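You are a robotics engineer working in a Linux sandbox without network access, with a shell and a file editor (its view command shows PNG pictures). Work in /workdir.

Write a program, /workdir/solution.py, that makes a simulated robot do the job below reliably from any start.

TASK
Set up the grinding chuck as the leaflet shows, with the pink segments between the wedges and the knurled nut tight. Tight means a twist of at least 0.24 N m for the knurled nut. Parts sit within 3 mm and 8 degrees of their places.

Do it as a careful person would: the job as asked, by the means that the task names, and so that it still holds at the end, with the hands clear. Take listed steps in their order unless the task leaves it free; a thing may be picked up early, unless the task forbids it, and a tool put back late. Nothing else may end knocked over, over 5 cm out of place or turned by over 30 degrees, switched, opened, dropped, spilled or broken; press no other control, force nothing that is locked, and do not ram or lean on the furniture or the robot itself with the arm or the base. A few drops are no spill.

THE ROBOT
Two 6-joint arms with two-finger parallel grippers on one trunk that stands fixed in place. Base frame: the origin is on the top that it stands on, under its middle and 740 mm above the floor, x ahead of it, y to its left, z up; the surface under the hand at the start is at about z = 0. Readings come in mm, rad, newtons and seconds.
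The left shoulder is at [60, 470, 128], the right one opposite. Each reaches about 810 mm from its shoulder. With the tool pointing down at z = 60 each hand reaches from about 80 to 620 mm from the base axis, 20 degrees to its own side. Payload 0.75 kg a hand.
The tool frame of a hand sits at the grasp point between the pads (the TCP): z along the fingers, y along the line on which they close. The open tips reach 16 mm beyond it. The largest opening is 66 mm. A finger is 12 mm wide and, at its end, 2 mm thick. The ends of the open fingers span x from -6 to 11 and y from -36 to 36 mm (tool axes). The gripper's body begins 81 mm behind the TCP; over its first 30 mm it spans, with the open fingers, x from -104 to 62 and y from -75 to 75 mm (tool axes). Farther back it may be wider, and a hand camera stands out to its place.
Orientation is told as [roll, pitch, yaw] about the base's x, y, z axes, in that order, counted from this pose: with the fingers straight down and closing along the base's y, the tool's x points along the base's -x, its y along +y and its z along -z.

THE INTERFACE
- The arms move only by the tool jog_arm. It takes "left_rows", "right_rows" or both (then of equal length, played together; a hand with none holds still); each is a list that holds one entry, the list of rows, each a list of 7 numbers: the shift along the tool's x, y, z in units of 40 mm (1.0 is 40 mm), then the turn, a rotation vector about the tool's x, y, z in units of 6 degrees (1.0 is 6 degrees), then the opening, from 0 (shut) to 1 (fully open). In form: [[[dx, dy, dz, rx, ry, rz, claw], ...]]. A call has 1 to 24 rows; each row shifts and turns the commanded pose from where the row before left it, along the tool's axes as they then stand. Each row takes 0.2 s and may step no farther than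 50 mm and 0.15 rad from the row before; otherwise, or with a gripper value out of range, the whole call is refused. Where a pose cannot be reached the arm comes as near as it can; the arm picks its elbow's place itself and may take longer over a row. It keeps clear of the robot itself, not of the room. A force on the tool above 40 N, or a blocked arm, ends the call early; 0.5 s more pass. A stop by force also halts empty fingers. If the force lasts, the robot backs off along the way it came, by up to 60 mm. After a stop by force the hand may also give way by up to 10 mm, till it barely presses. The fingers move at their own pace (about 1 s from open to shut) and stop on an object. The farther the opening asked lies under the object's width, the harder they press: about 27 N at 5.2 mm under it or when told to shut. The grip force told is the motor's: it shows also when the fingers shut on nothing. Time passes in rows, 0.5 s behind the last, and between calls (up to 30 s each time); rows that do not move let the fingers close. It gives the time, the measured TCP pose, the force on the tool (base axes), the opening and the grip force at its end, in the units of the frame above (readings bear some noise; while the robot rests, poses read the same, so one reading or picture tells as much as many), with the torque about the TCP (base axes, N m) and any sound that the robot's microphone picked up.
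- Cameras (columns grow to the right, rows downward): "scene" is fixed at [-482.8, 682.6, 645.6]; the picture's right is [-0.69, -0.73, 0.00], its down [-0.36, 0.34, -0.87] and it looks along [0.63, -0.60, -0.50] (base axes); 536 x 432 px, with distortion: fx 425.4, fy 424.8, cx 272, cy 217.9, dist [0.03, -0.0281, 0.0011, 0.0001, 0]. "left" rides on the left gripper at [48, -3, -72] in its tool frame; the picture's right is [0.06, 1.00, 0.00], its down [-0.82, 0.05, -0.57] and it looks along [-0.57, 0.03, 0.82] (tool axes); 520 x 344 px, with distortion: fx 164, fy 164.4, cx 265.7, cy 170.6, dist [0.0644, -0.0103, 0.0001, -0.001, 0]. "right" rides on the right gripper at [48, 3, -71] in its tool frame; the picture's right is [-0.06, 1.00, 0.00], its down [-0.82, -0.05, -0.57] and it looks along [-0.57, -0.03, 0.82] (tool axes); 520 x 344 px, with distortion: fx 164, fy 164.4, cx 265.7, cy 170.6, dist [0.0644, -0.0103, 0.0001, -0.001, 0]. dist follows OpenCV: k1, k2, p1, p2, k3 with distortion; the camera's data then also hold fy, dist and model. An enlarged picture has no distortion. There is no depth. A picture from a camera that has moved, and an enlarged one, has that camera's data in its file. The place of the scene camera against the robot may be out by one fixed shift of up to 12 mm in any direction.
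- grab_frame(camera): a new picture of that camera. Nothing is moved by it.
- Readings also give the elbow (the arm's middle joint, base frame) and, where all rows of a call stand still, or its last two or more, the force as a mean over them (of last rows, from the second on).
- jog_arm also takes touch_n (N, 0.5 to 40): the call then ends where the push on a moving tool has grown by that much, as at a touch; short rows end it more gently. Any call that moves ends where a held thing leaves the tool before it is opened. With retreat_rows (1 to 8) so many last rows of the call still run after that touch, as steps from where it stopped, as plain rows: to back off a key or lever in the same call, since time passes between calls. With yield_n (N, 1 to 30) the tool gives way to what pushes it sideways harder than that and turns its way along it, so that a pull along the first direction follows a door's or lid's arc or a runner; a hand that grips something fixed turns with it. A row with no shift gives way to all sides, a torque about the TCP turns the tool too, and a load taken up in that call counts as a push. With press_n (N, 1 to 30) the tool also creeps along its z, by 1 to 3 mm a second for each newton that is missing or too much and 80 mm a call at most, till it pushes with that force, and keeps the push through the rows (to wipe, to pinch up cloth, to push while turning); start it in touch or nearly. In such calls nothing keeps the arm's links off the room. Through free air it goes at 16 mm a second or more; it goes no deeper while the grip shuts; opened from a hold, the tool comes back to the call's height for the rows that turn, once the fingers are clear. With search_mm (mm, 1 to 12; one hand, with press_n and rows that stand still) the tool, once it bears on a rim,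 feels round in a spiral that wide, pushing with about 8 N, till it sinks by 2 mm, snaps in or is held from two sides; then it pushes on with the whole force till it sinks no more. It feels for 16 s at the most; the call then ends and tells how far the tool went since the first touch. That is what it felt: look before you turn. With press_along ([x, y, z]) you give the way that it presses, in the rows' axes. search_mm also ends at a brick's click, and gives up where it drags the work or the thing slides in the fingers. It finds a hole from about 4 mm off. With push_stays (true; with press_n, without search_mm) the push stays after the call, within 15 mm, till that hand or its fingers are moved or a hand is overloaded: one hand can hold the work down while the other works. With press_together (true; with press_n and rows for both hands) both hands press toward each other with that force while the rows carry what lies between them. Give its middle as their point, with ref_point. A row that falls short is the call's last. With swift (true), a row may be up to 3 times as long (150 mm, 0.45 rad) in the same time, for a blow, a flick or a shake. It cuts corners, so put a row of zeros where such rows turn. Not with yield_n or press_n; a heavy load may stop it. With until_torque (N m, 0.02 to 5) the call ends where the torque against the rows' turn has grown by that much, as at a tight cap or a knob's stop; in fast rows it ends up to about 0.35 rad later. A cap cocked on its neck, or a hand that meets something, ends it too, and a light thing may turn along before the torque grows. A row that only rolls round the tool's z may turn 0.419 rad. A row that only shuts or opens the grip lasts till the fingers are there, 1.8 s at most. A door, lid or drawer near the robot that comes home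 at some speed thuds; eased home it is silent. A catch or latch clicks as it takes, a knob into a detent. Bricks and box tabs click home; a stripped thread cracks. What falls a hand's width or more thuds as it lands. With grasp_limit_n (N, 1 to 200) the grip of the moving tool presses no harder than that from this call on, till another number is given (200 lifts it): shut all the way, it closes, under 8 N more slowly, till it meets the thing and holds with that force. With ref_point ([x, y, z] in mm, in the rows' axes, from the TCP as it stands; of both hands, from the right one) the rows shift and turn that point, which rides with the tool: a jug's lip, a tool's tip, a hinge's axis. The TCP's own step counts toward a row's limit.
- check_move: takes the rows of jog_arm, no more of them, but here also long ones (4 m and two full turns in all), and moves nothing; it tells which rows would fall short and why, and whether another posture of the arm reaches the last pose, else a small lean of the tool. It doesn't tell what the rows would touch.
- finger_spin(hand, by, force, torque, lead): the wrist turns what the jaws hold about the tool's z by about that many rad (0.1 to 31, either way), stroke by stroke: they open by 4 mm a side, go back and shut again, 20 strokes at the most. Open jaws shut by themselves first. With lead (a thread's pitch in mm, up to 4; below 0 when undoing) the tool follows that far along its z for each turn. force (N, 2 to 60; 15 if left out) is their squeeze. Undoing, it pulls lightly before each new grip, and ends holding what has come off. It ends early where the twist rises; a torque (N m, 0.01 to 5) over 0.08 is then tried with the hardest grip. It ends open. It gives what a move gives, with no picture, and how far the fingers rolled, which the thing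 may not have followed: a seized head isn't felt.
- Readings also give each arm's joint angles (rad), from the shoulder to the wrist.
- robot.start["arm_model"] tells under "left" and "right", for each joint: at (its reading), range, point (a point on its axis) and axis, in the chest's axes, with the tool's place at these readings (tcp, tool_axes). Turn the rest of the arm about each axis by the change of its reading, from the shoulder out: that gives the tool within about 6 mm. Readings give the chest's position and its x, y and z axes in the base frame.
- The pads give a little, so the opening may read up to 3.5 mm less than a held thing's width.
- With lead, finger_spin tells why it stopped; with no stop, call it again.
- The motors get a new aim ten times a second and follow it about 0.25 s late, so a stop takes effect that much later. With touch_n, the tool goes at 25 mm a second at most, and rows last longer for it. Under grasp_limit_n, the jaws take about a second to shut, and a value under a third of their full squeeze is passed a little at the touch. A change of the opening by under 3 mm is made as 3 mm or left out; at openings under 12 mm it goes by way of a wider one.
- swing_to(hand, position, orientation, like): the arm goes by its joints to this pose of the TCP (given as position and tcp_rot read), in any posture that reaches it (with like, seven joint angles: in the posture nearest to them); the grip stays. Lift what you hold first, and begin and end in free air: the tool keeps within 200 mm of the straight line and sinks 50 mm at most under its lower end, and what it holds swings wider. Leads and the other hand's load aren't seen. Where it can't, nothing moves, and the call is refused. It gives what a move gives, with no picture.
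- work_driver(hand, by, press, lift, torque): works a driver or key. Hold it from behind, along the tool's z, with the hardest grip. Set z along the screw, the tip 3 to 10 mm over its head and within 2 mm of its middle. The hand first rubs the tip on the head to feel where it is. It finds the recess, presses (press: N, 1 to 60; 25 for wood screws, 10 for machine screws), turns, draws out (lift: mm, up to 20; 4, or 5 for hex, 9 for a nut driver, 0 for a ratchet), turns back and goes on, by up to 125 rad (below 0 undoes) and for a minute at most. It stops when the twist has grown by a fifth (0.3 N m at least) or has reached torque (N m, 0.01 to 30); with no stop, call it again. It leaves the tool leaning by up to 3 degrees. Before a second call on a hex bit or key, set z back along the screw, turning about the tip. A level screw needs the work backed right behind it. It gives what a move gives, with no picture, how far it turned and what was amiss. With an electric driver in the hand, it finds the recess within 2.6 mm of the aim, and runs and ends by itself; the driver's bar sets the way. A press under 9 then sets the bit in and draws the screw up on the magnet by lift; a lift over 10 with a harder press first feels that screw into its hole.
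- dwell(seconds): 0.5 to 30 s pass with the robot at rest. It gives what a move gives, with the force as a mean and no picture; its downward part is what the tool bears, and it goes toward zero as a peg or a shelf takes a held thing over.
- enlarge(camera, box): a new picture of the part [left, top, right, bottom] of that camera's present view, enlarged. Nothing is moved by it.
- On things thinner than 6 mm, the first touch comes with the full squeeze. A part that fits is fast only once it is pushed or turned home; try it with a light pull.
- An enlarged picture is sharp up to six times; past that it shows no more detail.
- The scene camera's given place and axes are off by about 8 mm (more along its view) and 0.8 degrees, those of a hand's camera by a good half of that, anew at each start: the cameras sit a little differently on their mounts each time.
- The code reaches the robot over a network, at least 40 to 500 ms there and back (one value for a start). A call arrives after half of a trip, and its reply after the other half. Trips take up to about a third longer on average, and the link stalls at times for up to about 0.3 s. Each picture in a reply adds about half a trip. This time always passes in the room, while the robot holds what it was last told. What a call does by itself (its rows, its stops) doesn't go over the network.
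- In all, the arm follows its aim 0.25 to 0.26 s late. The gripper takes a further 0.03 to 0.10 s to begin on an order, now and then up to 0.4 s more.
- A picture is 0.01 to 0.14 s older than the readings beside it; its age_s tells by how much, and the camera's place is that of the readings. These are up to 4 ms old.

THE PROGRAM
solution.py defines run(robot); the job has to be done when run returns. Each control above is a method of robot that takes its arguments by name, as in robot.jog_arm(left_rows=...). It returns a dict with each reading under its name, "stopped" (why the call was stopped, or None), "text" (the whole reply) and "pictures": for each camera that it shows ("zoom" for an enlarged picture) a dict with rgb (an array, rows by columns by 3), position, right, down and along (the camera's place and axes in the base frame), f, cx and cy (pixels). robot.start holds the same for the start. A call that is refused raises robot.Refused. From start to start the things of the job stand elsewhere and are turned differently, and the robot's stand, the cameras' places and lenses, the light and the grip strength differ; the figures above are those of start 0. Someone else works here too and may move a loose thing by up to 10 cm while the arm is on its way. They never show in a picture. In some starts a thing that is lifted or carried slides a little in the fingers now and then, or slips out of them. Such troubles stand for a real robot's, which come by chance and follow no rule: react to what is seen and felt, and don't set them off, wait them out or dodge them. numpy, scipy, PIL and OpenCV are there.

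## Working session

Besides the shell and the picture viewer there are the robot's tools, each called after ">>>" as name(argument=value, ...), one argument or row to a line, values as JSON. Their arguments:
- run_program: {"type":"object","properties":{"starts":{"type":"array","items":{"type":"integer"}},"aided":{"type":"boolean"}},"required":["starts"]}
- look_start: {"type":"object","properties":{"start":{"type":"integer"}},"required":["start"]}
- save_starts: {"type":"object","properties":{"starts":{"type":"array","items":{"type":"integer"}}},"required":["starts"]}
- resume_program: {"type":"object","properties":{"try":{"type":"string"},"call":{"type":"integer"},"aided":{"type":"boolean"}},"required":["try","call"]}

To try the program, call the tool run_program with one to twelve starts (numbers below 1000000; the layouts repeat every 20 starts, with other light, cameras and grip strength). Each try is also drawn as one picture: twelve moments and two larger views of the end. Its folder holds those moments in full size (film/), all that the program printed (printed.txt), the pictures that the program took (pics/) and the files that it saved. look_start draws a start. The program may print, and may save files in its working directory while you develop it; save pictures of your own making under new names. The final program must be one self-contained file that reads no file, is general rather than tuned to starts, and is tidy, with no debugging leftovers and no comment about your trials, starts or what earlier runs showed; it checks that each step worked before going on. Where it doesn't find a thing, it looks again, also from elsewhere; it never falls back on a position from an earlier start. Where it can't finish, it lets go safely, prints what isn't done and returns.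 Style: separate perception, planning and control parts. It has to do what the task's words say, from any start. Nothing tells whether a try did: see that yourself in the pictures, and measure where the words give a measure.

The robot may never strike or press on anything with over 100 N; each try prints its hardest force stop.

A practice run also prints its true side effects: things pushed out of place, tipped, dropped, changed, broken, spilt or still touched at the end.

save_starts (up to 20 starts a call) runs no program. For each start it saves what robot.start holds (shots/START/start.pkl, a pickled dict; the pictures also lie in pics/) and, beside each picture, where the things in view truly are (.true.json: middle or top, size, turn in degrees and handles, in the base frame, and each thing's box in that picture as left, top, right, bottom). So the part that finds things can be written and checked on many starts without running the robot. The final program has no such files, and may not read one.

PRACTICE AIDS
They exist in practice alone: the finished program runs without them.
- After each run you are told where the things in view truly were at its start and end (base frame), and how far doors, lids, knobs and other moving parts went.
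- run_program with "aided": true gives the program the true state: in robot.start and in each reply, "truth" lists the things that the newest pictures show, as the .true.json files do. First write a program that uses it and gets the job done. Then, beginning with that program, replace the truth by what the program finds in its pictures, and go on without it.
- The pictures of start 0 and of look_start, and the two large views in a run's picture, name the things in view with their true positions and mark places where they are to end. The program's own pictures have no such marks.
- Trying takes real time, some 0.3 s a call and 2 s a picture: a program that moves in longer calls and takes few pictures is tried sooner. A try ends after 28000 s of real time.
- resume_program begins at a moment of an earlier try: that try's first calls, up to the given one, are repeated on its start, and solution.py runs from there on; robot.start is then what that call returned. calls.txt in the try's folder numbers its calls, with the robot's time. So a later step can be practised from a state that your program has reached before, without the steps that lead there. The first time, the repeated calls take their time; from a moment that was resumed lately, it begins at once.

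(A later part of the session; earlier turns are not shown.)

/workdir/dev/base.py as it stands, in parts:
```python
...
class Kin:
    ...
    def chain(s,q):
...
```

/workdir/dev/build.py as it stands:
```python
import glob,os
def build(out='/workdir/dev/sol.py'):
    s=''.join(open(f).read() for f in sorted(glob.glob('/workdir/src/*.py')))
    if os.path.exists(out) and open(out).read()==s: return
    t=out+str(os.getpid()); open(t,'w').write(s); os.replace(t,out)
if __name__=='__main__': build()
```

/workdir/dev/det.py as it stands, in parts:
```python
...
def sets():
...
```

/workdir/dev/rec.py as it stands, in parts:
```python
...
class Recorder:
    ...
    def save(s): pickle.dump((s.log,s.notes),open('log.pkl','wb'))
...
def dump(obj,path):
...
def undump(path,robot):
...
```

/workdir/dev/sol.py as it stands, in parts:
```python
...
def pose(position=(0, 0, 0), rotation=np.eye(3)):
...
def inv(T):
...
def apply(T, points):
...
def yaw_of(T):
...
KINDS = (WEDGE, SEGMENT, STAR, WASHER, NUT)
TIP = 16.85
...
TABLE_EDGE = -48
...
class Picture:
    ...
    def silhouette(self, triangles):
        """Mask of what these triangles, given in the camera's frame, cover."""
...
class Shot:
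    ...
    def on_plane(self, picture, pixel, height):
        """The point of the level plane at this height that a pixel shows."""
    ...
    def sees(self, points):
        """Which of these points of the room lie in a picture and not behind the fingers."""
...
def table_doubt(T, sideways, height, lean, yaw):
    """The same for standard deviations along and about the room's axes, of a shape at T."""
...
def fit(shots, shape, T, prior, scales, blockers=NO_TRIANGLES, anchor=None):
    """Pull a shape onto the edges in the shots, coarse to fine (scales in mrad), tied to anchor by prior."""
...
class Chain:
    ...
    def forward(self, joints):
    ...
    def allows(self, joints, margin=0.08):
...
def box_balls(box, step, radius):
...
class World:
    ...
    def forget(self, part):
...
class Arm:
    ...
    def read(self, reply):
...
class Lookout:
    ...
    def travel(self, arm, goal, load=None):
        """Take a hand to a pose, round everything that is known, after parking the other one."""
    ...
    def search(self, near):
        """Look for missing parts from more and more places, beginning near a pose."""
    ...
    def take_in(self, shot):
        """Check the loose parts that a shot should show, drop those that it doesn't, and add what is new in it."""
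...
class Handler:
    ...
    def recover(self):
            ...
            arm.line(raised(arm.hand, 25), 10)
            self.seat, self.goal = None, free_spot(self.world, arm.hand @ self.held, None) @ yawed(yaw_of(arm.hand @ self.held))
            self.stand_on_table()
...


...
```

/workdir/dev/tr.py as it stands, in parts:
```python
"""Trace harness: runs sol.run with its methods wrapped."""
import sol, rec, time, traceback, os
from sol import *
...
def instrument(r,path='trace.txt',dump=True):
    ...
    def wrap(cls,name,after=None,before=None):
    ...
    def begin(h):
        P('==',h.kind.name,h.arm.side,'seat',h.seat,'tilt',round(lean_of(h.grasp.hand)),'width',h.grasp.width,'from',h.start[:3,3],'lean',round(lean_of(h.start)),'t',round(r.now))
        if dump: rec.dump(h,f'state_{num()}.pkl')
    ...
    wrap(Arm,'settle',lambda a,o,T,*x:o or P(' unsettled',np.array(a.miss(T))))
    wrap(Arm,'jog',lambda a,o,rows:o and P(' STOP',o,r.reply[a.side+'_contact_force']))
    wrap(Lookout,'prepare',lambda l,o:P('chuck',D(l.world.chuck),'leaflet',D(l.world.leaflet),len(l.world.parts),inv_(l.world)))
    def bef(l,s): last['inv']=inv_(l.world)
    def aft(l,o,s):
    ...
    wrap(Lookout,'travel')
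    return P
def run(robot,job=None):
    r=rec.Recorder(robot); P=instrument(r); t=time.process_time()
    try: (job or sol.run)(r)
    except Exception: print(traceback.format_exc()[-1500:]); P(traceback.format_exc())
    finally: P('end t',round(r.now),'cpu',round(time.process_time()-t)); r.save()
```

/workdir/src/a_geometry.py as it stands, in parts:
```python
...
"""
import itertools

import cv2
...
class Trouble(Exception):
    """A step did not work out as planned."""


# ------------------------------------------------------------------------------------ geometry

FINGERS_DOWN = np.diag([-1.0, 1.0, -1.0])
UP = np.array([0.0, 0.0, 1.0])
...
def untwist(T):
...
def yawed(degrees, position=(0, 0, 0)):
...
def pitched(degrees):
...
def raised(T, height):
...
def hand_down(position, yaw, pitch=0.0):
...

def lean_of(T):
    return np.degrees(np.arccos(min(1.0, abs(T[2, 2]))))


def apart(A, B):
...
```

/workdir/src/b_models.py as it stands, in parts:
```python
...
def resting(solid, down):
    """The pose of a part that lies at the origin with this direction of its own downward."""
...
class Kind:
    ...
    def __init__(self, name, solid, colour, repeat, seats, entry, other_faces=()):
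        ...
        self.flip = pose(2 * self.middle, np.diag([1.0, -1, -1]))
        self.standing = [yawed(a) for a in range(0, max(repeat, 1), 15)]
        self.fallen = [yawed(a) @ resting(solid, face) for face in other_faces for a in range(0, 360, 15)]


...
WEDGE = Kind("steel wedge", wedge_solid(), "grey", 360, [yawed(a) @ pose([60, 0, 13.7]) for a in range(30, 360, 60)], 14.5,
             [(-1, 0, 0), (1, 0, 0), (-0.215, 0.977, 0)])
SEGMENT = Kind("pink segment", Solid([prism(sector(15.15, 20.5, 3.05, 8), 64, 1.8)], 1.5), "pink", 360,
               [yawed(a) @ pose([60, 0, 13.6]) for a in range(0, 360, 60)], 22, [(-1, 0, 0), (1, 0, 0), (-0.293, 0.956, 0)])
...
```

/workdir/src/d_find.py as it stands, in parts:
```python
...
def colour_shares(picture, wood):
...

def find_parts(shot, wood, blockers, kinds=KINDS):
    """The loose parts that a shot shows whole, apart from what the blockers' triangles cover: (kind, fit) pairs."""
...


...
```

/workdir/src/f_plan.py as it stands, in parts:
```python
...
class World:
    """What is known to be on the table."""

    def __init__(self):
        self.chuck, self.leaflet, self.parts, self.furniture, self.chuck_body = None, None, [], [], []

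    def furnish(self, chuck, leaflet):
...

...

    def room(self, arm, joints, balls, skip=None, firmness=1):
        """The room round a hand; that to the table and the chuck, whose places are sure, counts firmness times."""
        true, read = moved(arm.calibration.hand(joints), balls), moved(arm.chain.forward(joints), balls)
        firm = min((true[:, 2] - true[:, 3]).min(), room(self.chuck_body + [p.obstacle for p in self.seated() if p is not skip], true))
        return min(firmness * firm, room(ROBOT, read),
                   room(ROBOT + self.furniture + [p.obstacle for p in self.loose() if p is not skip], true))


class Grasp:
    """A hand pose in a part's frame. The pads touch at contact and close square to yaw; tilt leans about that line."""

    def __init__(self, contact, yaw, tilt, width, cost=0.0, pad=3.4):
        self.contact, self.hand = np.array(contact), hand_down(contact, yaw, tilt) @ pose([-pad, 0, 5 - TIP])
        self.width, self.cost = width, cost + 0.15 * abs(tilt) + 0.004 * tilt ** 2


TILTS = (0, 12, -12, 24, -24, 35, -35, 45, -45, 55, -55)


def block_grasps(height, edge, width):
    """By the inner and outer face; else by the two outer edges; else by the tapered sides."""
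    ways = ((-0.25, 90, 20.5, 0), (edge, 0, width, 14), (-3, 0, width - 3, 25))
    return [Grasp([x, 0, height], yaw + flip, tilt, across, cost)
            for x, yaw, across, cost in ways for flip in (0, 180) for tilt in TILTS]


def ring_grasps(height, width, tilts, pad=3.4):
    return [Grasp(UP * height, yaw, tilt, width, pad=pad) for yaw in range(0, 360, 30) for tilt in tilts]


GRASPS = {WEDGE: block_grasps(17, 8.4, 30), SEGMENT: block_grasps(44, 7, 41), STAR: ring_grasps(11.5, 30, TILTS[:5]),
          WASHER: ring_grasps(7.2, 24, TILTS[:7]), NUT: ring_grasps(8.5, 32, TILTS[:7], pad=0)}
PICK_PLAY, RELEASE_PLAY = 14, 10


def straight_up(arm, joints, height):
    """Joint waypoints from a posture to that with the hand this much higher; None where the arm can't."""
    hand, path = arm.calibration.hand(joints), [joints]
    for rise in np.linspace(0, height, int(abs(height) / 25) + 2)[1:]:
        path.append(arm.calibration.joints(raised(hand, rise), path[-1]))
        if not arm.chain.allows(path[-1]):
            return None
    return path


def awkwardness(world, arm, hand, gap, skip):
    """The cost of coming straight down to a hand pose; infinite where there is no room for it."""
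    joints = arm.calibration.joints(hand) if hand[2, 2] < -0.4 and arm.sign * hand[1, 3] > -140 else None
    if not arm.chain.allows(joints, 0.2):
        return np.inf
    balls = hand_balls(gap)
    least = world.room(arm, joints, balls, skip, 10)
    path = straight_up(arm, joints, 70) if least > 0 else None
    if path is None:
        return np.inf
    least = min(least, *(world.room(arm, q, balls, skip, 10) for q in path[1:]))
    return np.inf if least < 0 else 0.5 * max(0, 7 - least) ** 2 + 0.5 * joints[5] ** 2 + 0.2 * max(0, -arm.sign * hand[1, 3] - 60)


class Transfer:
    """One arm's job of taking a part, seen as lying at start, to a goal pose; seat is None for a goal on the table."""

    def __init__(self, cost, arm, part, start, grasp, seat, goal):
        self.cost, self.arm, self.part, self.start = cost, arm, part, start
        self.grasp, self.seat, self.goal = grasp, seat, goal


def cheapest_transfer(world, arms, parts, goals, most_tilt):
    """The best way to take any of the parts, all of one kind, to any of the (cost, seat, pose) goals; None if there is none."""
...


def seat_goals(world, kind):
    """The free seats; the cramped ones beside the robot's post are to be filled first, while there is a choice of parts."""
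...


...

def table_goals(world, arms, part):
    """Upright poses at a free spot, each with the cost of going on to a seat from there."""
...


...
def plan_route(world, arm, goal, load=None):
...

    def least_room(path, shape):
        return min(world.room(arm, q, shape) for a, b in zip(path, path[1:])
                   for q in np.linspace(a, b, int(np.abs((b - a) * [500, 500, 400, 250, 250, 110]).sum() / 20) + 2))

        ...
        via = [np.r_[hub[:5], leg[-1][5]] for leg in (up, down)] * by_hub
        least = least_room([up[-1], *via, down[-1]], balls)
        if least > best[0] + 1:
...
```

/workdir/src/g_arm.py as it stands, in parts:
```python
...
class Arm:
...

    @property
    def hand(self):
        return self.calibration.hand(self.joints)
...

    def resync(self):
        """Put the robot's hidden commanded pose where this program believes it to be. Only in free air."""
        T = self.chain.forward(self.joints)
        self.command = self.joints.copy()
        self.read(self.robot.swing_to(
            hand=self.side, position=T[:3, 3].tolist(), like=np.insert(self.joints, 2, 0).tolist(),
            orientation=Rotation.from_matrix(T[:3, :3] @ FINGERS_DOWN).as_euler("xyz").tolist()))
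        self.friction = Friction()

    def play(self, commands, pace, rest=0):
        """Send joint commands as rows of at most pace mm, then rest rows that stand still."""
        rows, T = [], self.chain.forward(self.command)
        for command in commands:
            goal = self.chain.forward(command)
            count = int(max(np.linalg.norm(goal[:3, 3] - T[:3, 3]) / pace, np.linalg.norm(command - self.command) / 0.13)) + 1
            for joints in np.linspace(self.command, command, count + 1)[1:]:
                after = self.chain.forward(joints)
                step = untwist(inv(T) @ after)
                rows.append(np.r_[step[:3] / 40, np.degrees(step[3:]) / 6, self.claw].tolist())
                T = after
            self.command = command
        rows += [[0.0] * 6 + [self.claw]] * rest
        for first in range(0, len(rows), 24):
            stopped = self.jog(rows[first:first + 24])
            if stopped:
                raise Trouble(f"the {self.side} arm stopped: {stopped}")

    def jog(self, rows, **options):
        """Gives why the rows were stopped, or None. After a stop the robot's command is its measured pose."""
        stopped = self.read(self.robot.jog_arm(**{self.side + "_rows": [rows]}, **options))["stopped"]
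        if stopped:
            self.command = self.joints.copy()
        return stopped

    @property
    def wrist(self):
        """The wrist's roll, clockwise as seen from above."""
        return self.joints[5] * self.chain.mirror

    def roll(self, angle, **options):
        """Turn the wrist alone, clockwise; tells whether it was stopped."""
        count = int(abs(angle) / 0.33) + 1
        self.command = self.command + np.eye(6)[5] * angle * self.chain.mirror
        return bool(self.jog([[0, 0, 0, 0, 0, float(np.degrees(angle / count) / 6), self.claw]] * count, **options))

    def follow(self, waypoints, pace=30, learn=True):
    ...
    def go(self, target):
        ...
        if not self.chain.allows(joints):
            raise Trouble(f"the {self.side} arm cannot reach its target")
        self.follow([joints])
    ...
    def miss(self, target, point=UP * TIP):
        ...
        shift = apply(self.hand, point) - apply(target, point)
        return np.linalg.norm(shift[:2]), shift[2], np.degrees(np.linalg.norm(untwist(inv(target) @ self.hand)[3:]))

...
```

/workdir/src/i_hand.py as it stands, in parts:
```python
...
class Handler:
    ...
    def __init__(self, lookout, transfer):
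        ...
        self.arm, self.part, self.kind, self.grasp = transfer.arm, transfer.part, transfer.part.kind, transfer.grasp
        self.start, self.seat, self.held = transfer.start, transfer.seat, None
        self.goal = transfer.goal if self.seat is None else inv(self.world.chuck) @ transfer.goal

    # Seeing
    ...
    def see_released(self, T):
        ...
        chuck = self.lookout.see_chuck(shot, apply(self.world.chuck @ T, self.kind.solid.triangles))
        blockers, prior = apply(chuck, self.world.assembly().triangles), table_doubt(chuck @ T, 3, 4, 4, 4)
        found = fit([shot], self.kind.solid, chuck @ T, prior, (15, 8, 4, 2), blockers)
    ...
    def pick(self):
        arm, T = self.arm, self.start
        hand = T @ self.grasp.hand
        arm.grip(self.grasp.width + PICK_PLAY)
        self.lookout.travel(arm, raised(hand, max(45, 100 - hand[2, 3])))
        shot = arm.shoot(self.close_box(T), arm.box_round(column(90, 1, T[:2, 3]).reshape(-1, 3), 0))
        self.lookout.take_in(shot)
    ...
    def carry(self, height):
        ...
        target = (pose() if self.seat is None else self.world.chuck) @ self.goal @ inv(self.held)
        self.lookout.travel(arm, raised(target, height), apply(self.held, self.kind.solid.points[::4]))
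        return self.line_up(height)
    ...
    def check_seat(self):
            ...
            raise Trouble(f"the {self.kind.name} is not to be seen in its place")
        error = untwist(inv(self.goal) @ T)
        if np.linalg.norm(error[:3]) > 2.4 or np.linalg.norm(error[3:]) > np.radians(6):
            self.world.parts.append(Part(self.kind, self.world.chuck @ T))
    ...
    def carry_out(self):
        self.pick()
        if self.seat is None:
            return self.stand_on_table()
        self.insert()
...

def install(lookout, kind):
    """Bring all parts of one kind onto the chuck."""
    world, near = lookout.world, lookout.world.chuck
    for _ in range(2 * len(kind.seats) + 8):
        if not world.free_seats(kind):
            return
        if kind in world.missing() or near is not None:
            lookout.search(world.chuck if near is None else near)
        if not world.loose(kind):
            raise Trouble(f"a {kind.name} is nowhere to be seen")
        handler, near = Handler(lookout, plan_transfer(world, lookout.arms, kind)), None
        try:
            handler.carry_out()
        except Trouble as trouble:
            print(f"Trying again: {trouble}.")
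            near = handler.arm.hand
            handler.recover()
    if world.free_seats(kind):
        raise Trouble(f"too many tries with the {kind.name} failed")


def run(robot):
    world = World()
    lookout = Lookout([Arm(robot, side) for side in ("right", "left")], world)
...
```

```bash
cd /workdir; python3 - <<'E'
import re
s=open('src/d_find.py').read()
a=s.index('def find_parts(')
s=s[:a]+'''def find_parts(shot, wood, blockers):
    """The loose parts that a shot shows whole, apart from what the blockers' triangles cover: (kind, fit) pairs."""
    to_camera, found = inv(shot.camera), []
    for picture in shot.pictures:
        pixels_per_mm = picture.f[0] / shot.camera[2, 3]
        covered = picture.silhouette(apply(to_camera, np.vstack([blockers, apply(shot.hand, shot.fingers)])))
        shares = {colour: (share * (1 - covered)).astype(np.float32) for colour, share in colour_shares(picture, wood).items()}
        narrow = depth_in(patch_of(shares["grey"])) < 32 * pixels_per_mm
        # Pink turns white where it is overexposed, so it is searched together with grey.
        for colours in (("grey", "pink"), ("red",), ("brass",)):
            share = sum(shares[colour] for colour in colours)
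            patch = patch_of(share) & ((depth_in(narrow) > 34 * pixels_per_mm) | (shares["grey"] < 0.5))
            while True:
                _, depth, _, seed = cv2.minMaxLoc(depth_in(np.pad(patch, 1))[1:-1, 1:-1])
                if depth < 4.5 * pixels_per_mm:
                    break
                cv2.circle(patch, seed, int(1.5 * depth) + 1, 0, -1)
                near = {colour: cv2.getRectSubPix(shares[colour], (int(3 * depth),) * 2, seed).mean() for colour in colours}
                kinds = [kind for kind in KINDS if near.get(kind.colour, 0) > 0.1
                         and shot.on_plane(picture, seed, 0.6 * kind.height)[0] > TABLE_EDGE]
                kind, result = identify(shot, picture, share, kinds, np.array(seed, float), blockers)
                if kind:
                    patch &= 1 - cv2.dilate(picture.silhouette(apply(to_camera @ result.pose, kind.solid.triangles)), np.ones((7, 7)))
                    if shot.sees(apply(result.pose, kind.solid.corners)).mean() > 0.75:
                        found.append((kind, result))
    return found


def patch_of(share):
    return cv2.morphologyEx((share > 0.5).astype(np.uint8), cv2.MORPH_CLOSE, np.ones((5, 5)))


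def depth_in(mask):
    return cv2.distanceTransform(mask.astype(np.uint8), cv2.DIST_L2, 3)


def identify(shot, picture, share, kinds, seed, blockers):
    """Which of these kinds the patch round a seed pixel is, standing or else fallen, and its fit."""
    best = (0.58, None, None)
    for fallen in (False, True):
        for kind in kinds:
            guesses = outline_guesses(shot, picture, share, kind, seed, kind.fallen if fallen else kind.standing)
            if guesses and guesses[0][0] > 0.32:
                merit = guesses[0][0]
                result = fit_loose_part(shot, kind, [T for m, T in guesses[:5] if m > merit - 0.12], blockers)
                best = max(best, (result.score + 0.3 * merit - 0.06 * fallen, kind, result), key=lambda entry: entry[0])
        if best[0] > 0.74:
            break
    return best[1:]
'''
open('src/d_find.py','w').write(s)
E
python3 dev/build.py; cd dev; timeout 250 python3 det.py even > /tmp/e & timeout 250 python3 det.py odd; wait; cat /tmp/e
```

```text
51 15 err 3.3 FALSE [] missed [] 27.1
57 14 err 3.0 FALSE [] missed [('steel wedge', [189.0, -259.0, 11.0])] 39.8
61 15 err 5.0 FALSE [] missed [] 26.1
40 15 err 3.3 FALSE [] missed [] 27.5
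42 15 err 2.9 FALSE [] missed [] 20.4
44 15 err 3.8 FALSE [] missed [] 21.6
48 15 err 3.8 FALSE [] missed [] 20.3
60 15 err 3.2 FALSE [] missed [] 6.7
64 15 err 4.2 FALSE [] missed [] 5.7
68 15 err 4.4 FALSE [] missed [] 4.7
```

```bash
cd /workdir/dev; cat > v7.py <<'E'
from det import *
X=np.array([float(v) for v in sys.argv[2:4]]); sys.argv=sys.argv[:2]
n,K,S=next(sets()); oi=sol.identify; ims=[]
def ident(shot,picture,share,kinds,seed,blockers):
    k,f=oi(shot,picture,share,kinds,seed,blockers)
    if np.linalg.norm(shot.on_plane(picture,seed,15)[:2]-X)<40:
        print(S.index(shot),[x.name for x in kinds],seed,shot.on_plane(picture,seed,15),k and (k.name,round(f.score,2),f.pose[:3,3],round(shot.sees(apply(f.pose,k.solid.corners)).mean(),2)))
        ims.extend([picture.rgb[...,::-1],np.dstack([share*255]*3).astype(np.uint8)])
        for kind in kinds:
            g=outline_guesses(shot,picture,share,kind,seed,kind.standing); print('   ',kind.name,round(g[0][0],2),round(fit_loose_part(shot,kind,[T for m,T in g[:5]],blockers).score,2))
    return k,f
sol.identify=ident
for s in S: K.take_in(s)
if ims: pl.save(ims[:4])
E
OMP_NUM_THREADS=1 timeout 100 python3 v7.py 57 189 -259
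```

```text
0 ['steel wedge', 'thick washer'] [448. 335.] [ 188.9 -267.    15. ] ('steel wedge', np.float64(0.46), array([ 188.6, -260.3,    0.3]), np.float64(0.58))
    steel wedge 0.64 0.46
    thick washer 0.57 0.29
0 ['steel wedge', 'thick washer'] [ 39. 335.] [ 189.5 -266.6   15. ] ('steel wedge', np.float64(0.46), array([ 188.6, -260.3,    0.3]), np.float64(0.58))
    steel wedge 0.63 0.46
    thick washer 0.57 0.29
1 ['steel wedge', 'thick washer'] [436. 180.] [ 188.4 -261.9   15. ] None
    steel wedge 0.77 0.35
    thick washer 0.59 0.2
1 ['steel wedge', 'thick washer'] [ 28. 179.] [ 188.3 -262.4   15. ] None
    steel wedge 0.78 0.35
    thick washer 0.59 0.19
```

View /workdir/v/a.png

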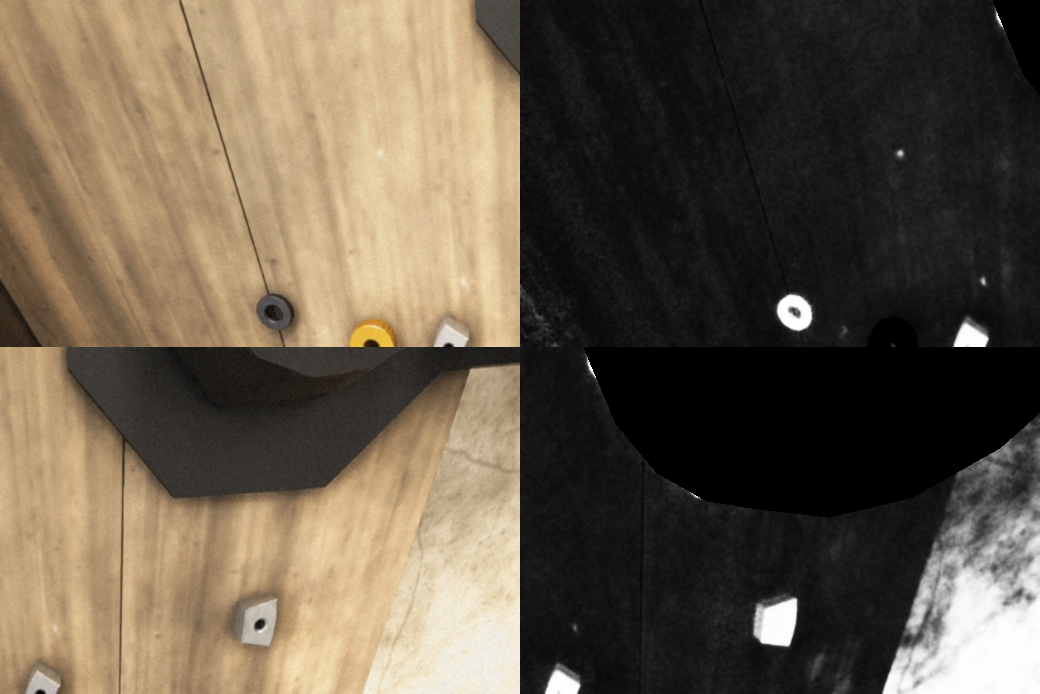

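```bash
cd /workdir/dev; cat > v8.py <<'E'
import pickle
from sol import *
from scipy.optimize import least_squares
np.set_printoptions(precision=1,suppress=True,linewidth=200)
rows=pickle.load(open('edge.pkl','rb')); D=[]
for foot,ang,yaw,tilt,z,claw,d,short,T1,T0 in rows:
    T=T1.copy(); T[:3,3]=(T1[:3,3]+T0[:3,3])/2; D.append((foot,T,claw*66))
def hand(p,gap):
    # finger: rings at z = 16.85, -45, -81 (inner x0,x1; outer x0,x1; y1)
    R=np.array([[-1.65,8.45,-1.65,8.45,1.6,TIP],[*p[:5],-45],[*p[5:10],-81]]); out=[]
    for a,b,n in((R[0],R[1],16),(R[1],R[2],10)):
        r=np.linspace(a,b,n); c=[np.c_[r[:,0],0*r[:,0],r[:,5]],np.c_[r[:,1],0*r[:,0],r[:,5]],np.c_[r[:,3],r[:,4],r[:,5]],np.c_[r[:,2],r[:,4],r[:,5]]]
        out+=[c[i]*(1-t)+c[(i+1)%4]*t for i in range(4) for t in(0,.33,.67)]
    f=np.vstack(out)+[0,gap/2,0]
    B=[box_balls(np.array(b),1e3,0)[:,:3] for b in((-p[10],p[10],-p[11],p[11],-102,-p[12]),(-p[13],-28,-p[14],p[14],-142,-p[15]),(28,p[16],-10,12,-90,-p[17]))]
    B=[np.vstack([b[i]*(1-t)+b[j]*t for i in range(8) for j in range(i) if (b[i]!=b[j]).sum()==1 for t in np.linspace(0,1,9)]) for b in B]
    return np.vstack([f,f*[1,-1,1],*B])
def dist(P,dr,H):
    dz=P[:,2]-H; return np.hypot(np.maximum(dr,0),np.maximum(dz,0))+np.minimum(np.maximum(dr,dz),0)
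def res(x):
    H={g:hand(x,g) for g in{d[2] for d in D}}; q=x[18:]; out=[]
    for foot,T,g in D:
        P=apply(T,H[g])
        if foot:
            u=P[:,:2]-[60,-470]; a=np.radians(q[:5]); e=np.minimum(dist(P,(u@np.array([np.cos(a),np.sin(a)])-q[5:10]).max(1),q[10]),dist(P,np.linalg.norm(u,axis=1)-q[11],q[12]))
        else:
            r=np.linalg.norm(P[:,:2],axis=1); e=np.minimum(np.minimum(dist(P,r-q[13],q[14]),dist(P,r-q[15],q[16])),np.hypot(P[:,0]-4+(P[:,2]-80)*158/420,P[:,1])*.95-q[17])
        out.append(e.min()-q[18])
    return np.r_[out,(x-x0)/sig]
x0=np.r_[-27,25,-27,25,35,-27,33,-27,33,37,33,80,75,109,30,95,67,61, -14,31,76,121,166,[103]*5,90,49,144,50,54,32,92,20,3.]; sig=np.r_[[4]*18,[5]*5,[4]*5,[3]*8,2]
r0=res(x0)[:len(D)]; s=least_squares(res,x0,diff_step=3e-3,loss='soft_l1',f_scale=2,max_nfev=25); r=s.fun[:len(D)]
print(r0.std(),r.std(),np.percentile(r,[1,10,50,90,99])); print(s.x[:10],s.x[10:18],'\n',s.x[18:])
F=np.array([d[0] for d in D]); print(r[F].std(),r[~F].std())
E
OMP_NUM_THREADS=1 timeout 550 python3 v8.py
```

```text
7.04261722103436 3.2062554116646247 [-8.5 -4.3  0.2  3.6  7.3]
[-20.6  14.9 -25.1  22.3  38.9 -25.7  30.6 -21.9  15.8  38.2] [ 26.6  67.7  61.8 102.   18.5  90.8  58.   76. ] 
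 [-16.8  26.6  73.3 116.6 162.5 105.7 116.  105.9 115.1 105.5  94.3  41.1 150.1  56.1  54.5  39.4  94.2  24.1  -3.8]
3.163624494149702 3.2783788714801956
```

```bash
cd /workdir; python3 - <<'E'
def sub(f,a,b,n=1):
    s=open('src/'+f).read(); assert s.count(a)>=1,(f,a); assert n!=1 or s.count(a)==1,(f,a,s.count(a)); open('src/'+f,'w').write(s.replace(a,b))
def cut(f,a,b,new):
    s=open('src/'+f).read(); i=s.index(a); j=s.index(b,i) if b else len(s); open('src/'+f,'w').write(s[:i]+new+s[j:])
open('dev/ed.py','w').write('''def sub(f,a,b,n=1):
    f='/workdir/src/'+f; s=open(f).read(); assert s.count(a)>=1,(f,a); assert n!=1 or s.count(a)==1,(f,a,s.count(a)); open(f,'w').write(s.replace(a,b))
def cut(f,a,b,new):
    f='/workdir/src/'+f; s=open(f).read(); i=s.index(a); j=s.index(b,i) if b else len(s); open(f,'w').write(s[:i]+new+s[j:])
''')
sub('d_find.py','best = (0.58, None, None)','best = (0.68, None, None)')
sub('d_find.py','result.score + 0.3 * merit','result.score + 0.5 * merit')
sub('d_find.py','if best[0] > 0.74:','if best[0] > 0.88:')
sub('a_geometry.py','''    """A step did not work out as planned."""
''','''    """A step did not work out as planned."""


class Blocked(Trouble):
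    """The robot does not let an arm get to a pose."""
''')
sub('a_geometry.py','''def lean_of(T):
    return np.degrees(np.arccos(min(1.0, abs(T[2, 2]))))
''','''def lean_of(hand):
    return np.degrees(np.arccos(np.clip(-hand[2, 2], -1, 1)))


def angle_between(A, B):
    return np.degrees(np.arccos(np.clip(((A[:3, :3] * B[:3, :3]).sum() - 1) / 2, -1, 1)))
''')
sub('b_models.py','''        self.standing = [yawed(a) for a in range(0, max(repeat, 1), 15)]
        self.fallen = [yawed(a) @ resting(solid, face) for face in other_faces for a in range(0, 360, 15)]
''','''        self.lying = [resting(solid, face) for face in other_faces]
        self.standing = [yawed(a) for a in range(0, max(repeat, 1), 15)]
        self.fallen = [yawed(a) @ rest for rest in self.lying for a in range(0, 360, 15)]
''')
sub('f_plan.py','''    """What is known to be on the table."""

    def __init__(self):
        self.chuck, self.leaflet, self.parts, self.furniture, self.chuck_body = None, None, [], [], []
''','''    """What is known to be on the table. setbacks are the (arm, hand pose, extra cost) of moves that failed."""

    def __init__(self):
        self.chuck, self.leaflet = None, None
        self.parts, self.furniture, self.chuck_body, self.setbacks = [], [], [], []
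''')
cut('f_plan.py','    def room(self, arm, joints','PICK_PLAY, RELEASE_PLAY','''    def room(self, arm, joints, balls, skip=None, firmness=1):
        """The room round a hand; that to the table and the chuck, whose places are sure, counts firmness times."""
        true, read = moved(arm.calibration.hand(joints), balls), moved(arm.chain.forward(joints), balls)
        firm = min((true[:, 2] - true[:, 3]).min(), room(self.chuck_body + [p.obstacle for p in self.seated() if p is not skip], true))
        return min(firmness * firm, room(ROBOT, read) + 4,
                   room(ROBOT + self.furniture + [p.obstacle for p in self.loose() if p is not skip], true))

    def setback(self, arm, hand):
        return sum(cost for other, T, cost in self.setbacks
                   if other is arm and np.linalg.norm((T - hand)[:3, 3]) < 4 and angle_between(T, hand) < 5)


class Grasp:
    """A hand pose in a part's frame: the pads touch at contact and close along the y axis of frame, tilted about it."""

    def __init__(self, contact, frame, tilt, width, cost=0.0, pad=3.4):
        self.contact, self.width, self.cost = np.array(contact), width, cost
        self.hand = pose(contact) @ frame @ pitched(tilt) @ pose([-pad, 0, 5 - TIP])


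TILTS = (0, *(sign * tilt for tilt in (12, 24, 35, 45, 55, 67, 78, 90, 102, 114) for sign in (1, -1)))


def block_grasps(height, aside, edge, width):
    """By the inner and outer face, in their middle or aside; else by the two outer edges; else by the tapered sides."""
    ways = ((-0.25, 0, 90, 20.5, 0), (-0.3, aside, 90, 20.3, 10), (-0.3, -aside, 90, 20.3, 10),
            (edge, 0, 0, width, 14), (-3, 0, 0, width - 3, 25))
    return [Grasp([x, y, height], hand_down([0, 0, 0], yaw + flip), tilt, across, cost)
            for x, y, yaw, across, cost in ways for flip in (0, 180) for tilt in TILTS]


def end_grasps(height):
    """By top and bottom, for a block that lies."""
    return [Grasp(UP * height / 2, pitched(90) @ yawed(yaw), tilt, height, 15) for yaw in (90, -90) for tilt in range(0, 360, 15)]


def ring_grasps(height, width, tilts, pad=3.4):
    return [Grasp(UP * height, hand_down([0, 0, 0], yaw), tilt, width, pad=pad) for yaw in range(0, 360, 30) for tilt in tilts]


GRASPS = {WEDGE: block_grasps(17, 6, 8.4, 30) + end_grasps(22), SEGMENT: block_grasps(44, 9, 7, 41),
          STAR: ring_grasps(11.5, 30, TILTS[:5]), WASHER: ring_grasps(7.2, 24, TILTS[:11]), NUT: ring_grasps(8.5, 32, TILTS[:11], pad=0)}
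''')
cut('f_plan.py','def straight_up(','class Transfer:','''def straight_up(arm, joints, height):
    """Joint waypoints from a posture towards that with the hand this much higher, as far as the arm can go."""
    hand, path = arm.calibration.hand(joints), [joints]
    for rise in np.linspace(0, height, int(abs(height) / 25) + 2)[1:]:
        joints = arm.calibration.joints(raised(hand, rise), joints)
        if not arm.chain.allows(joints):
            break
        path.append(joints)
    return path


def lean_cost(hand):
    return 0.075 * lean_of(hand) + 0.002 * lean_of(hand) ** 2


def awkwardness(world, arm, hand, gap, skip):
    """The cost of coming straight down to a hand pose; infinite where there is no room for it."""
    joints = arm.calibration.joints(hand) if lean_of(hand) < 68 and arm.sign * hand[1, 3] > -140 else None
    if not arm.chain.allows(joints, 0.2):
        return np.inf
    balls = hand_balls(gap)
    least = world.room(arm, joints, balls, skip, 10)
    path = straight_up(arm, joints, 70) if least > 0 else []
    if len(path) < 4:
        return np.inf
    least = min(least, *(world.room(arm, q, balls, skip, 10) for q in path[1:]))
    strain = lean_cost(hand) + 0.5 * joints[5] ** 2 + 0.2 * max(0, -arm.sign * hand[1, 3] - 60)
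    return np.inf if least < 0 else 0.3 * (9 - min(9, least)) ** 2 + strain + world.setback(arm, hand)


''')
cut('f_plan.py','def cheapest_transfer(','def seat_goals','''def cheapest_transfer(world, arms, parts, goals, most_lean=68):
    """The best way to take any of the parts, all of one kind, to any of the (cost, seat, pose) goals; None if there is none.

    The goals differ only in place and yaw.
    """
    best, some_goal = Transfer(np.inf, *[None] * 6), goals[0][2]
    grasps = [(g.cost + lean_cost(some_goal @ g.hand), g) for g in GRASPS[parts[0].kind] if lean_of(some_goal @ g.hand) < most_lean]
    for (bound, grasp), arm in itertools.product(sorted(grasps, key=lambda entry: entry[0]), arms):
        options = [(awkwardness(world, arm, T @ grasp.hand, grasp.width + PICK_PLAY, p) + (arm.sign * T[1, 3] < 0) * 20, p, T)
                   for p in parts for T in p.views() if bound + lean_cost(T @ grasp.hand) < best.cost]
        cost, part, start = min(options, key=lambda option: option[0], default=(np.inf, None, None))
        for total, seat, goal in goals:
            if total + cost + bound < best.cost:
                total += cost + grasp.cost + awkwardness(world, arm, goal @ grasp.hand, grasp.width + RELEASE_PLAY, part)
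                if total < best.cost:
                    best = Transfer(total, arm, part, start, grasp, seat, goal)
    return best if best.arm else None


''')
cut('f_plan.py','def table_goals(',None,'''def to_seat(world, arms, parts, most_lean):
    return cheapest_transfer(world, arms, parts, seat_goals(world, parts[0].kind), 1 if parts[0].kind is NUT else most_lean)


def to_table(world, arms, part, rest, sequel):
    """The best way to put a part at a free spot, resting like rest, counting the transfer that sequel plans from there."""
    spot = free_spot(world, part.pose, part)
    there = [Part(part.kind, spot @ yawed(yaw) @ rest) for yaw in range(0, 360 if part.kind.repeat == 360 else 1, 45)]
    goals = [(onward.cost, None, onward.part.pose) for onward in map(sequel, there) if onward]
    return cheapest_transfer(world, arms, [part], goals) if goals else None


def stand_up(world, arms, part):
    return to_table(world, arms, part, pose(), lambda there: to_seat(world, arms, [there], 15))


def lay_out(world, arms, part):
    """Move a part that cannot be stood up from where it lies to where it can."""
    rests = sorted(part.kind.lying, key=lambda rest: -max(rest[2, :3] @ T[2, :3] for T in part.views()))
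    return next(filter(None, (to_table(world, arms, part, rest, lambda there: stand_up(world, arms, there)) for rest in rests)), None)


def plan_transfer(world, arms, kind):
    """Take a part straight to a seat if that can be done well; else first into the open; else clear a neighbour away."""
    parts = [p for p in world.loose(kind) if apart(pose(p.middle), world.chuck) < 85] or world.loose(kind)
    direct = to_seat(world, arms, parts, 40)
    if direct and direct.cost < 30:
        return direct
    staged = next(filter(None, (stand_up(world, arms, part) for part in parts)), None)
    if direct or staged:
        return direct if direct and (not staged or direct.cost < staged.cost + 5) else staged
    neighbours = [p for p in world.loose() if p not in parts and any(apart(p.pose, q.pose) < 75 + p.kind.radius for q in parts)]
    for part in parts + sorted(neighbours, key=lambda p: min(apart(p.pose, q.pose) for q in parts)):
        transfer = part in neighbours and stand_up(world, arms, part) or lay_out(world, arms, part)
        if transfer:
            return transfer
    raise Trouble(f"there is no room to grasp the {kind.name}")


def plan_route(world, arm, goal, load=None):
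    """Joint waypoints to a hand pose: straight up, across and straight down, no higher than needed."""
    end = arm.calibration.joints(goal)
    if not arm.chain.allows(end):
        raise Blocked(f"the {arm.side} arm cannot reach its target")
    bare = hand_balls(arm.gap)
    balls = bare if load is None else np.vstack([bare, np.c_[load, np.full(len(load), 2)]])

    def least_room(path, shape):
        return min(world.room(arm, q, shape) for a, b in zip(path, path[1:])
                   for q in np.linspace(a, b, int(np.abs((b - a) * [500, 500, 400, 250, 250, 110]).sum() / 20) + 2))

    best, at_ends = (-np.inf, None), min(world.room(arm, q, bare) for q in (arm.joints, end))
    for rise, by_hub in itertools.product((0, 20, 45, 75, 120, -50, -100), (False, True)):
        height = max(max(arm.hand[2, 3], goal[2, 3]) + rise, min(arm.hand[2, 3], goal[2, 3]))
        up, down = (straight_up(arm, q, max(0, height - T[2, 3])) for q, T in ((arm.joints, arm.hand), (end, goal)))
        hub = arm.calibration.joints(hand_down([170, arm.sign * 190, min(height, 260)], 0))
        via = [np.r_[hub[:5], leg[-1][5]] for leg in (up, down)] * by_hub
        legs = [world.room(arm, q, bare) + 5 for q in up[1:] + down[1:]]
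        least = min(least_room([up[-1], *via, down[-1]], balls), *legs)
        if least > best[0] + 1:
            best = (least, up[1:] + via + down[::-1])
        if best[0] > 8:
            break
    if best[0] < min(0, at_ends) - 3:
        raise Blocked(f"there is no free way for the {arm.side} arm")
    return best[1]
''')
sub('f_plan.py','least = min(least_room([up[-1], *via, down[-1]], balls), *legs)','least = min([least_room([up[-1], *via, down[-1]], balls), *legs])')
sub('f_plan.py','''    def least_room(path, shape):
        return min(world.room(arm, q, shape) for''','''    def least_room(path):
        return min(world.room(arm, q, balls) for''')
sub('f_plan.py','least_room([up[-1], *via, down[-1]], balls)','least_room([up[-1], *via, down[-1]])')
cut('g_arm.py','    def resync(self)','    @property\n    def wrist','''    def resync(self):
        """Put the robot's hidden commanded pose where this program believes it to be. Only in free air."""
        joints, T = self.joints, self.chain.forward(self.joints)
        with contextlib.suppress(self.robot.Refused):
            self.read(self.robot.swing_to(
                hand=self.side, position=T[:3, 3].tolist(), like=np.insert(joints, 2, 0).tolist(),
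                orientation=Rotation.from_matrix(T[:3, :3] @ FINGERS_DOWN).as_euler("xyz").tolist()))
            self.command, self.friction = joints, Friction()

    def rows(self, commands):
        """The rows that lead from each of these joint commands to the next."""
        poses = [self.chain.forward(joints) for joints in commands]
        steps = [untwist(inv(a) @ b) for a, b in zip(poses, poses[1:])]
        return [np.r_[step[:3] / 40, np.degrees(step[3:]) / 6, self.claw].tolist() for step in steps]

    def play(self, commands, pace, rest=0):
        """Send joint commands as rows of at most pace mm, then rest rows that stand still."""
        path = [self.command]
        for command in commands:
            quarters = np.array(self.rows(np.linspace(path[-1], command, 5)))[:, :6].reshape(4, 2, 3)
            count = max(4 * (np.linalg.norm(quarters, axis=2) * [40 / pace, 0.8]).max(), np.abs(command - path[-1]).max() / 0.13)
            path += list(np.linspace(path[-1], command, int(count) + 2)[1:])
        path += path[-1:] * rest
        for first in range(0, len(path) - 1, 24):
            stopped = self.jog(path[first + 1:first + 25])
            if stopped:
                raise Trouble(f"the {self.side} arm {stopped.split(';')[0]}")

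    def jog(self, commands, **options):
        """Gives why the move was stopped, or None. After a stop the robot's command is its measured pose."""
        try:
            reply = self.read(self.robot.jog_arm(**{self.side + "_rows": [self.rows([self.command, *commands])]}, **options))
        except self.robot.Refused as refusal:
            raise Trouble(f"the {self.side} arm refused a move: {refusal}") from refusal
        self.command = self.joints if reply["stopped"] else commands[-1]
        if "out of reach" in reply["text"]:
            self.command = self.joints + self.friction.lead(self.chain, self.joints, 0)
            raise Blocked(f"the {self.side} arm fell short of its target")
        return reply["stopped"]

    def may_go(self, target):
        """Ask the robot whether it would let the hand go straight to a pose."""
        joints = self.calibration.joints(target, self.joints)
        if not self.chain.allows(joints):
            return False
        command = joints + self.friction.lead(self.chain, joints, np.sign(joints - self.joints))
        rows = self.rows(np.linspace(self.command, command, 9))
        return "fall short" not in self.robot.check_move(**{self.side + "_rows": [rows]})["text"]

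''')
sub('g_arm.py','''        count = int(abs(angle) / 0.33) + 1
        self.command = self.command + np.eye(6)[5] * angle * self.chain.mirror
        return bool(self.jog([[0, 0, 0, 0, 0, float(np.degrees(angle / count) / 6), self.claw]] * count, **options))
''','''        steps = np.linspace(0, angle * self.chain.mirror, int(abs(angle) / 0.33) + 2)[1:]
        return bool(self.jog([self.command + np.eye(6)[5] * step for step in steps], **options))
''')
sub('g_arm.py','raise Trouble(f"the {self.side} arm cannot reach its target")','raise Blocked(f"the {self.side} arm cannot reach its target")',2)
sub('g_arm.py','np.degrees(np.linalg.norm(untwist(inv(target) @ self.hand)[3:]))','angle_between(target, self.hand)')
sub('a_geometry.py','import itertools\n','import contextlib\nimport itertools\n')
sub('i_hand.py','''        self.start, self.seat, self.held = transfer.start, transfer.seat, None
''','''        self.start, self.seat, self.held = transfer.start, transfer.seat, None
        self.bound_for = self.start @ self.grasp.hand
''')
sub('i_hand.py','''        hand = T @ self.grasp.hand
        arm.line(raised(hand, apply(T, self.kind.solid.corners)''','''        hand = T @ self.grasp.hand
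        if not arm.may_go(hand):
            raise Blocked(f"the hand would meet the robot at the {self.kind.name}")
        arm.line(raised(hand, apply(T, self.kind.solid.corners)''')
sub('i_hand.py','''        self.lookout.travel(arm, raised(target, height), apply''','''        self.lookout.travel(arm, raised(target, height), apply''')
sub('i_hand.py','''        self.pick()
        if self.seat is None:''','''        self.pick()
        self.bound_for = (pose() if self.seat is None else self.world.chuck) @ self.goal @ self.grasp.hand
        if self.seat is None:''')
sub('i_hand.py','table_doubt(chuck @ T, 3, 4, 4, 4)','table_doubt(chuck @ T, 3, 4, 1.5, 4)')
sub('i_hand.py','''        error = untwist(inv(self.goal) @ T)
        if np.linalg.norm(error[:3]) > 2.4 or np.linalg.norm(error[3:]) > np.radians(6):''','''        top = UP * self.kind.height
        if np.linalg.norm(apply(T, top) - apply(self.goal, top)) > 2.6 or angle_between(T, self.goal) > 7:''')
cut('i_hand.py','def install(','def run(','''def install(lookout, kind):
    """Bring all parts of one kind onto the chuck."""
    world, near = lookout.world, lookout.world.chuck
    for _ in range(3 * len(kind.seats) + 20):
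        if not world.free_seats(kind):
            return
        if kind in world.missing() or near is not None:
            lookout.search(world.chuck if near is None else near)
        if not world.loose(kind):
            raise Trouble(f"a {kind.name} is nowhere to be seen")
        handler, near = Handler(lookout, plan_transfer(world, lookout.arms, kind)), None
        try:
            handler.carry_out()
        except Trouble as trouble:
            print(f"Trying again: {trouble}.")
            world.setbacks.append((handler.arm, handler.bound_for, np.inf if isinstance(trouble, Blocked) else 2))
            near = handler.arm.hand
            handler.recover()
    if world.free_seats(kind):
        raise Trouble(f"too many tries with the {kind.name} failed")


''')
E
python3 - <<'E'
s=open('/workdir/dev/tr.py').read()
s=s.replace("'tilt',round(lean_of(h.grasp.hand)),'width',h.grasp.width,'from',h.start[:3,3],'lean',round(lean_of(h.start))","'tilt',round(lean_of(h.start@h.grasp.hand)),round(lean_of(h.goal@h.grasp.hand)),'width',h.grasp.width,'from',h.part.middle,'up',round(h.start[2,2],2)")
s=s.replace("wrap(Arm,'jog',lambda a,o,rows:o and P(' STOP',o,r.reply[a.side+'_contact_force']))","wrap(Arm,'jog',lambda a,o,rows:o and P(' STOP',o[:75],r.reply[a.side+'_contact_force'],a.hand[:3,3]))")
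s=s.replace("    def bef(l,s): last['inv']=inv_(l.world)","""    first=[]
    def bef(l,s):
        last['inv']=inv_(l.world); last['L']=l; first.append(s)
        if len(first)==8 and dump:
            parts=l.world.parts; l.world.parts=[]; rec.dump((l,first),'survey.pkl'); l.world.parts=parts
        del first[9:]""")
s=s.replace("    return P\n","    return P,last\n").replace("P=instrument(r);","P,last=instrument(r); shutil.copy(sol.__file__,'sol_used.txt');").replace("traceback, os","traceback, os, shutil")
s=s.replace("r.save()","r.save(); 'L' in last and rec.dump(last['L'],'state_end.pkl')")
open('/workdir/dev/tr.py','w').write(s)
E
cd /workdir; python3 dev/build.py; cat dev/u6.py
```

```text
from load import *
# planning on the true layouts
for s in map(int,sys.argv[1:]):
    class R: start=pickle.load(open(f'/workdir/shots/{s}/start.pkl','rb'))
    arms=[Arm(R,x) for x in('right','left')]; w=World(); T=lay.truth(s); P=lambda t:yawed(t['yaw'],[*t['centre'][:2],0])
    w.furnish(yawed(s*7,[165,-50*(s==10),0]),([P(t)@yawed(90)@pose([-96.5,0,0]) for t in T if t['name']=='leaflet']+[pose([275,0,0])])[0])
    w.parts=[Part(SH[t['name']],P(t)) for t in T if t['name'] in SH]; out=[]; t0=time.time(); tr=0
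    for a in arms: a.joints=a.calibration.joints(hand_down([175,a.sign*330,250],-a.sign*90))
    for kind in KINDS:
        for _ in range(9):
            if not w.loose(kind): break
            try:
                p=plan_transfer(w,arms,kind); a=p.arm; a.gap=p.grasp.width+14; t1=time.time()
                H=p.start@p.grasp.hand; r1=plan_route(w,a,raised(H,max(45,100-H[2,3]))); w.parts.remove(p.part); a.gap=p.grasp.width
                a.joints=a.calibration.joints(raised(H,25)); r2=plan_route(w,a,raised(p.goal@p.grasp.hand,kind.entry+9),apply(inv(p.grasp.hand),kind.solid.points[::4])); tr+=time.time()-t1
            except Trouble as e: out.append(f'FAIL {e} {[(q.pose[:2,3],yaw_of(q.pose)) for q in w.loose(kind)]} {p.seat} {lean_of(p.grasp.hand)}'); break
            w.parts.append(Part(kind,p.goal,p.seat)); a.joints=a.calibration.joints(raised(p.goal@p.grasp.hand,50))
            top=max(a.calibration.hand(q)[2,3] for q in r2)-p.grasp.hand[2,3]
            out.append(f"{kind.name.split()[1][:2]}{p.cost:.0f}"+(f"/t{lean_of(p.grasp.hand):.0f}" if lean_of(p.grasp.hand)>1 else '')+('' if p.seat is not None else 'STAGE')+('E' if p.grasp.cost>13.9 else '')+f"h{top:.0f}")
    print(s,' '.join(out),round(time.time()-t0,1),round(tr,1))
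```

```bash
cd /workdir/dev; python3 - <<'E'
from ed import *
sub('f_plan.py','def plan_transfer(','''def set_down_pose(world, arm, kind, grasp, near):
    """A pose on the table, upright if possible, in which a part that is held with this grasp can be left."""
    spot = free_spot(world, near, None)
    rests = [pose()] + [rest @ flip for rest in kind.lying for flip in (pose(), kind.flip)]
    return min((spot @ yawed(yaw) @ rest for rest in rests for yaw in range(0, 360, 45)),
               key=lambda T: awkwardness(world, arm, T @ grasp.hand, grasp.width + RELEASE_PLAY, None) - 30 * T[2, 2])


def plan_transfer(''')
sub('i_hand.py','free_spot(self.world, arm.hand @ self.held, None) @ yawed(yaw_of(arm.hand @ self.held))','set_down_pose(self.world, arm, self.kind, self.grasp, arm.hand)')
E
python3 build.py; sed -i 's/s==10/s in(8,10)/' u6.py; export OMP_NUM_THREADS=1; timeout 500 python3 u6.py 0 1 2 3 4 5 6 7 8 9 > /tmp/e & timeout 500 python3 u6.py 10 11 12 13 14 15 16 17 18 19; wait; cat /tmp/e
cat > v4.py <<'E'
import rec, sol, time
from sol import *
np.set_printoptions(precision=2,suppress=True,linewidth=200)
L=rec.undump('../runs/017_start68/state_end.pkl',None); w=L.world; a=L.arms[0]; w.setbacks=[]
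for i in range(3):
    t=time.time(); p=plan_transfer(w,L.arms,WEDGE); print(p.cost,p.seat,p.grasp.width,lean_of(p.start@p.grasp.hand),lean_of(p.goal@p.grasp.hand),p.goal[:3,2:].T,time.time()-t)
    w.forget(p.part); w.parts.append(Part(WEDGE,p.goal,p.seat))
    if p.seat is not None: break
E
timeout 100 python3 v4.py
```

```text
10 we1h37 we1h37 we2h82 we1h37 we1h37 we1h57 se4/t12h65 se2h90 se3h65 se4h90 se12/t12h65 se13/t12h90 cl0h107 wa0h97 nu0h96 6.7 4.0
11 we1h37 we3h37 we2h57 we3/t12h37 we4h37 we3/t12h57 se1h65 se3h65 se2h90 se1h65 se7/t24h90 se16/t12h120 cl0h107 wa0h97 nu0h96 5.6 3.7
12 we3h37 we2h37 we3h82 we1h37 we1h37 we11/t12h37 se2h65 se3h65 se2h90 se1h65 se1h90 se6/t12h90 cl0h107 wa0h97 nu0h96 5.3 3.6
13 we1h37 we2h82 we2h37 we1h37 we1h37 we6/t24h57 se1h90 se3h90 se1h65 se2h90 se8/t24h90 se0h90 cl0h162 wa1h97 nu1h96 5.8 4.3
14 we1h37 we3h82 we2h37 we1h82 we0h37 we8h57 se0h65 se3h65 se3h65 se2h90 se5/t12h90 se9/t24STAGEh31 se3h90 cl0h107 wa0h97 nu0h96 7.1 4.1
15 we0h37 we3h82 we2h37 we1h82 we0h37 we3/t12h37 se3h65 se3h90 se1h65 se1h65 se0h65 se6/t24h90 cl0h87 wa10/t24h97 nu0h96 5.9 3.8
16 we0h37 we3h82 we1h37 we2h82 we0h37 we1h57 se0h65 se3h90 se2h65 se1h65 se0h65 se1h90 cl0h107 wa0h97 nu0h96 5.3 3.8
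17 we3/t12h37 we3h57 we1h37 we2h82 we0h37 we19/t35h57 se3h65 se3h90 se2h65 se1h65 se3/t12h65 se6/t24h90 cl0h107 wa0h122 nu0h96 6.3 4.3
18 we1h57 we3h37 we2h82 we1h37 we1h37 we3/t12h57 se1h90 se2h90 se2h90 se0h90 se1h90 se0h90 cl0h87 wa0h97 nu0h96 5.7 4.1
19 we0h37 we3h37 we2h82 we1h37 we3/t12h37 we3/t12h57 se4h65 se2h65 se2h90 se1h65 se1h90 se6/t24h90 cl0h107 wa0h97 nu0h96 6.2 4.0
0 we3h57 we3h37 we2h82 we1h37 we1h37 we6/t24h37 se0h65 se2h90 se2h65 se0h65 se1h90 se2/t12h90 cl0h107 wa0h97 nu0h96 6.2 4.4
1 we0h57 we2h37 we2h82 we1h37 we8/t12h57 we10/t24STAGEh25 we3/t12h37 se1h65 se2h65 se2h90 se1h65 se23/t12h65 se15/t35STAGEh106 se0h90 cl0h107 wa9/t12h97 nu1h121 7.3 4.4
2 we4h37 we3h37 we2h57 we1h37 we1h37 we5/t12h37 se1h65 se2h90 se2h90 se1h65 se1h90 se6/t12h120 cl0h107 wa0h97 nu0h96 5.4 3.6
3 we0h37 we1h37 we2h82 we1h37 we1h37 we1h57 se3h90 se3h65 se2h90 se1h65 se1h90 se20/t12STAGEEh31 se0h90 cl0h132 wa8/t12h97 nu0h96 7.3 4.6
4 we1h37 we2h37 we3h37 we3h82 we5/t12h57 we0h57 se1h90 se3h65 se2h90 se1h65 se1h65 se15/t35STAGEh106 se1h90 cl0h107 wa0h97 nu0h96 6.5 4.5
5 we4h37 we3h82 we2h37 we1h57 we0h37 we5/t12h37 se0h65 se1h90 se1h65 se1h65 se0h90 se1h90 cl0h107 nu0h96 5.3 3.7
6 we1h37 we3h82 we2h37 we1h82 we0h37 we27/t35STAGEEh25 we1h57 se3h65 se3h90 se1h65 se1h90 se0h65 se0h65 cl0h107 wa11/t24h197 nu6h96 8.5 5.4
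7 we2h37 we3h37 we4h82 we2h57 we2h37 we17/t12h57 se2h65 se3h90 se1h65 se1h65 se3/t12h65 cl0h107 wa0h97 nu0h96 5.5 3.5
8 we0h37 we4h37 we2h82 we3/t12h37 we3/t12h37 we5/t12h37 se3h65 se2h65 se2h65 se8h90 se13/t12h90 se21/t35h65 cl0h107 wa9/t24h97 nu0h96 7.5 3.9
9 we1h37 we3h37 we3h37 we3h37 we2h37 we6/t12h82 se3h65 se2h65 se2h65 se3h90 se3/t12h90 se6/t12h90 cl0h107 wa8/t12h97 nu0h96 6.8 4.4
47.38231990207616 None 30 0.44020953884654285 0.0 [[   0.71    0.71    0.  ]
 [  92.22 -207.78   10.5 ]] 5.024764537811279
37.949647478799434 None 30 55.00000000000002 35.0 [[   0.    0.    1.]
 [ 100. -200.    0.]] 1.0618829727172852
0.706299413931628 5 20.5 0.0 0.0 [[  0.     0.     1.  ]
 [216.13 -75.33  13.7 ]] 0.02233600616455078
```

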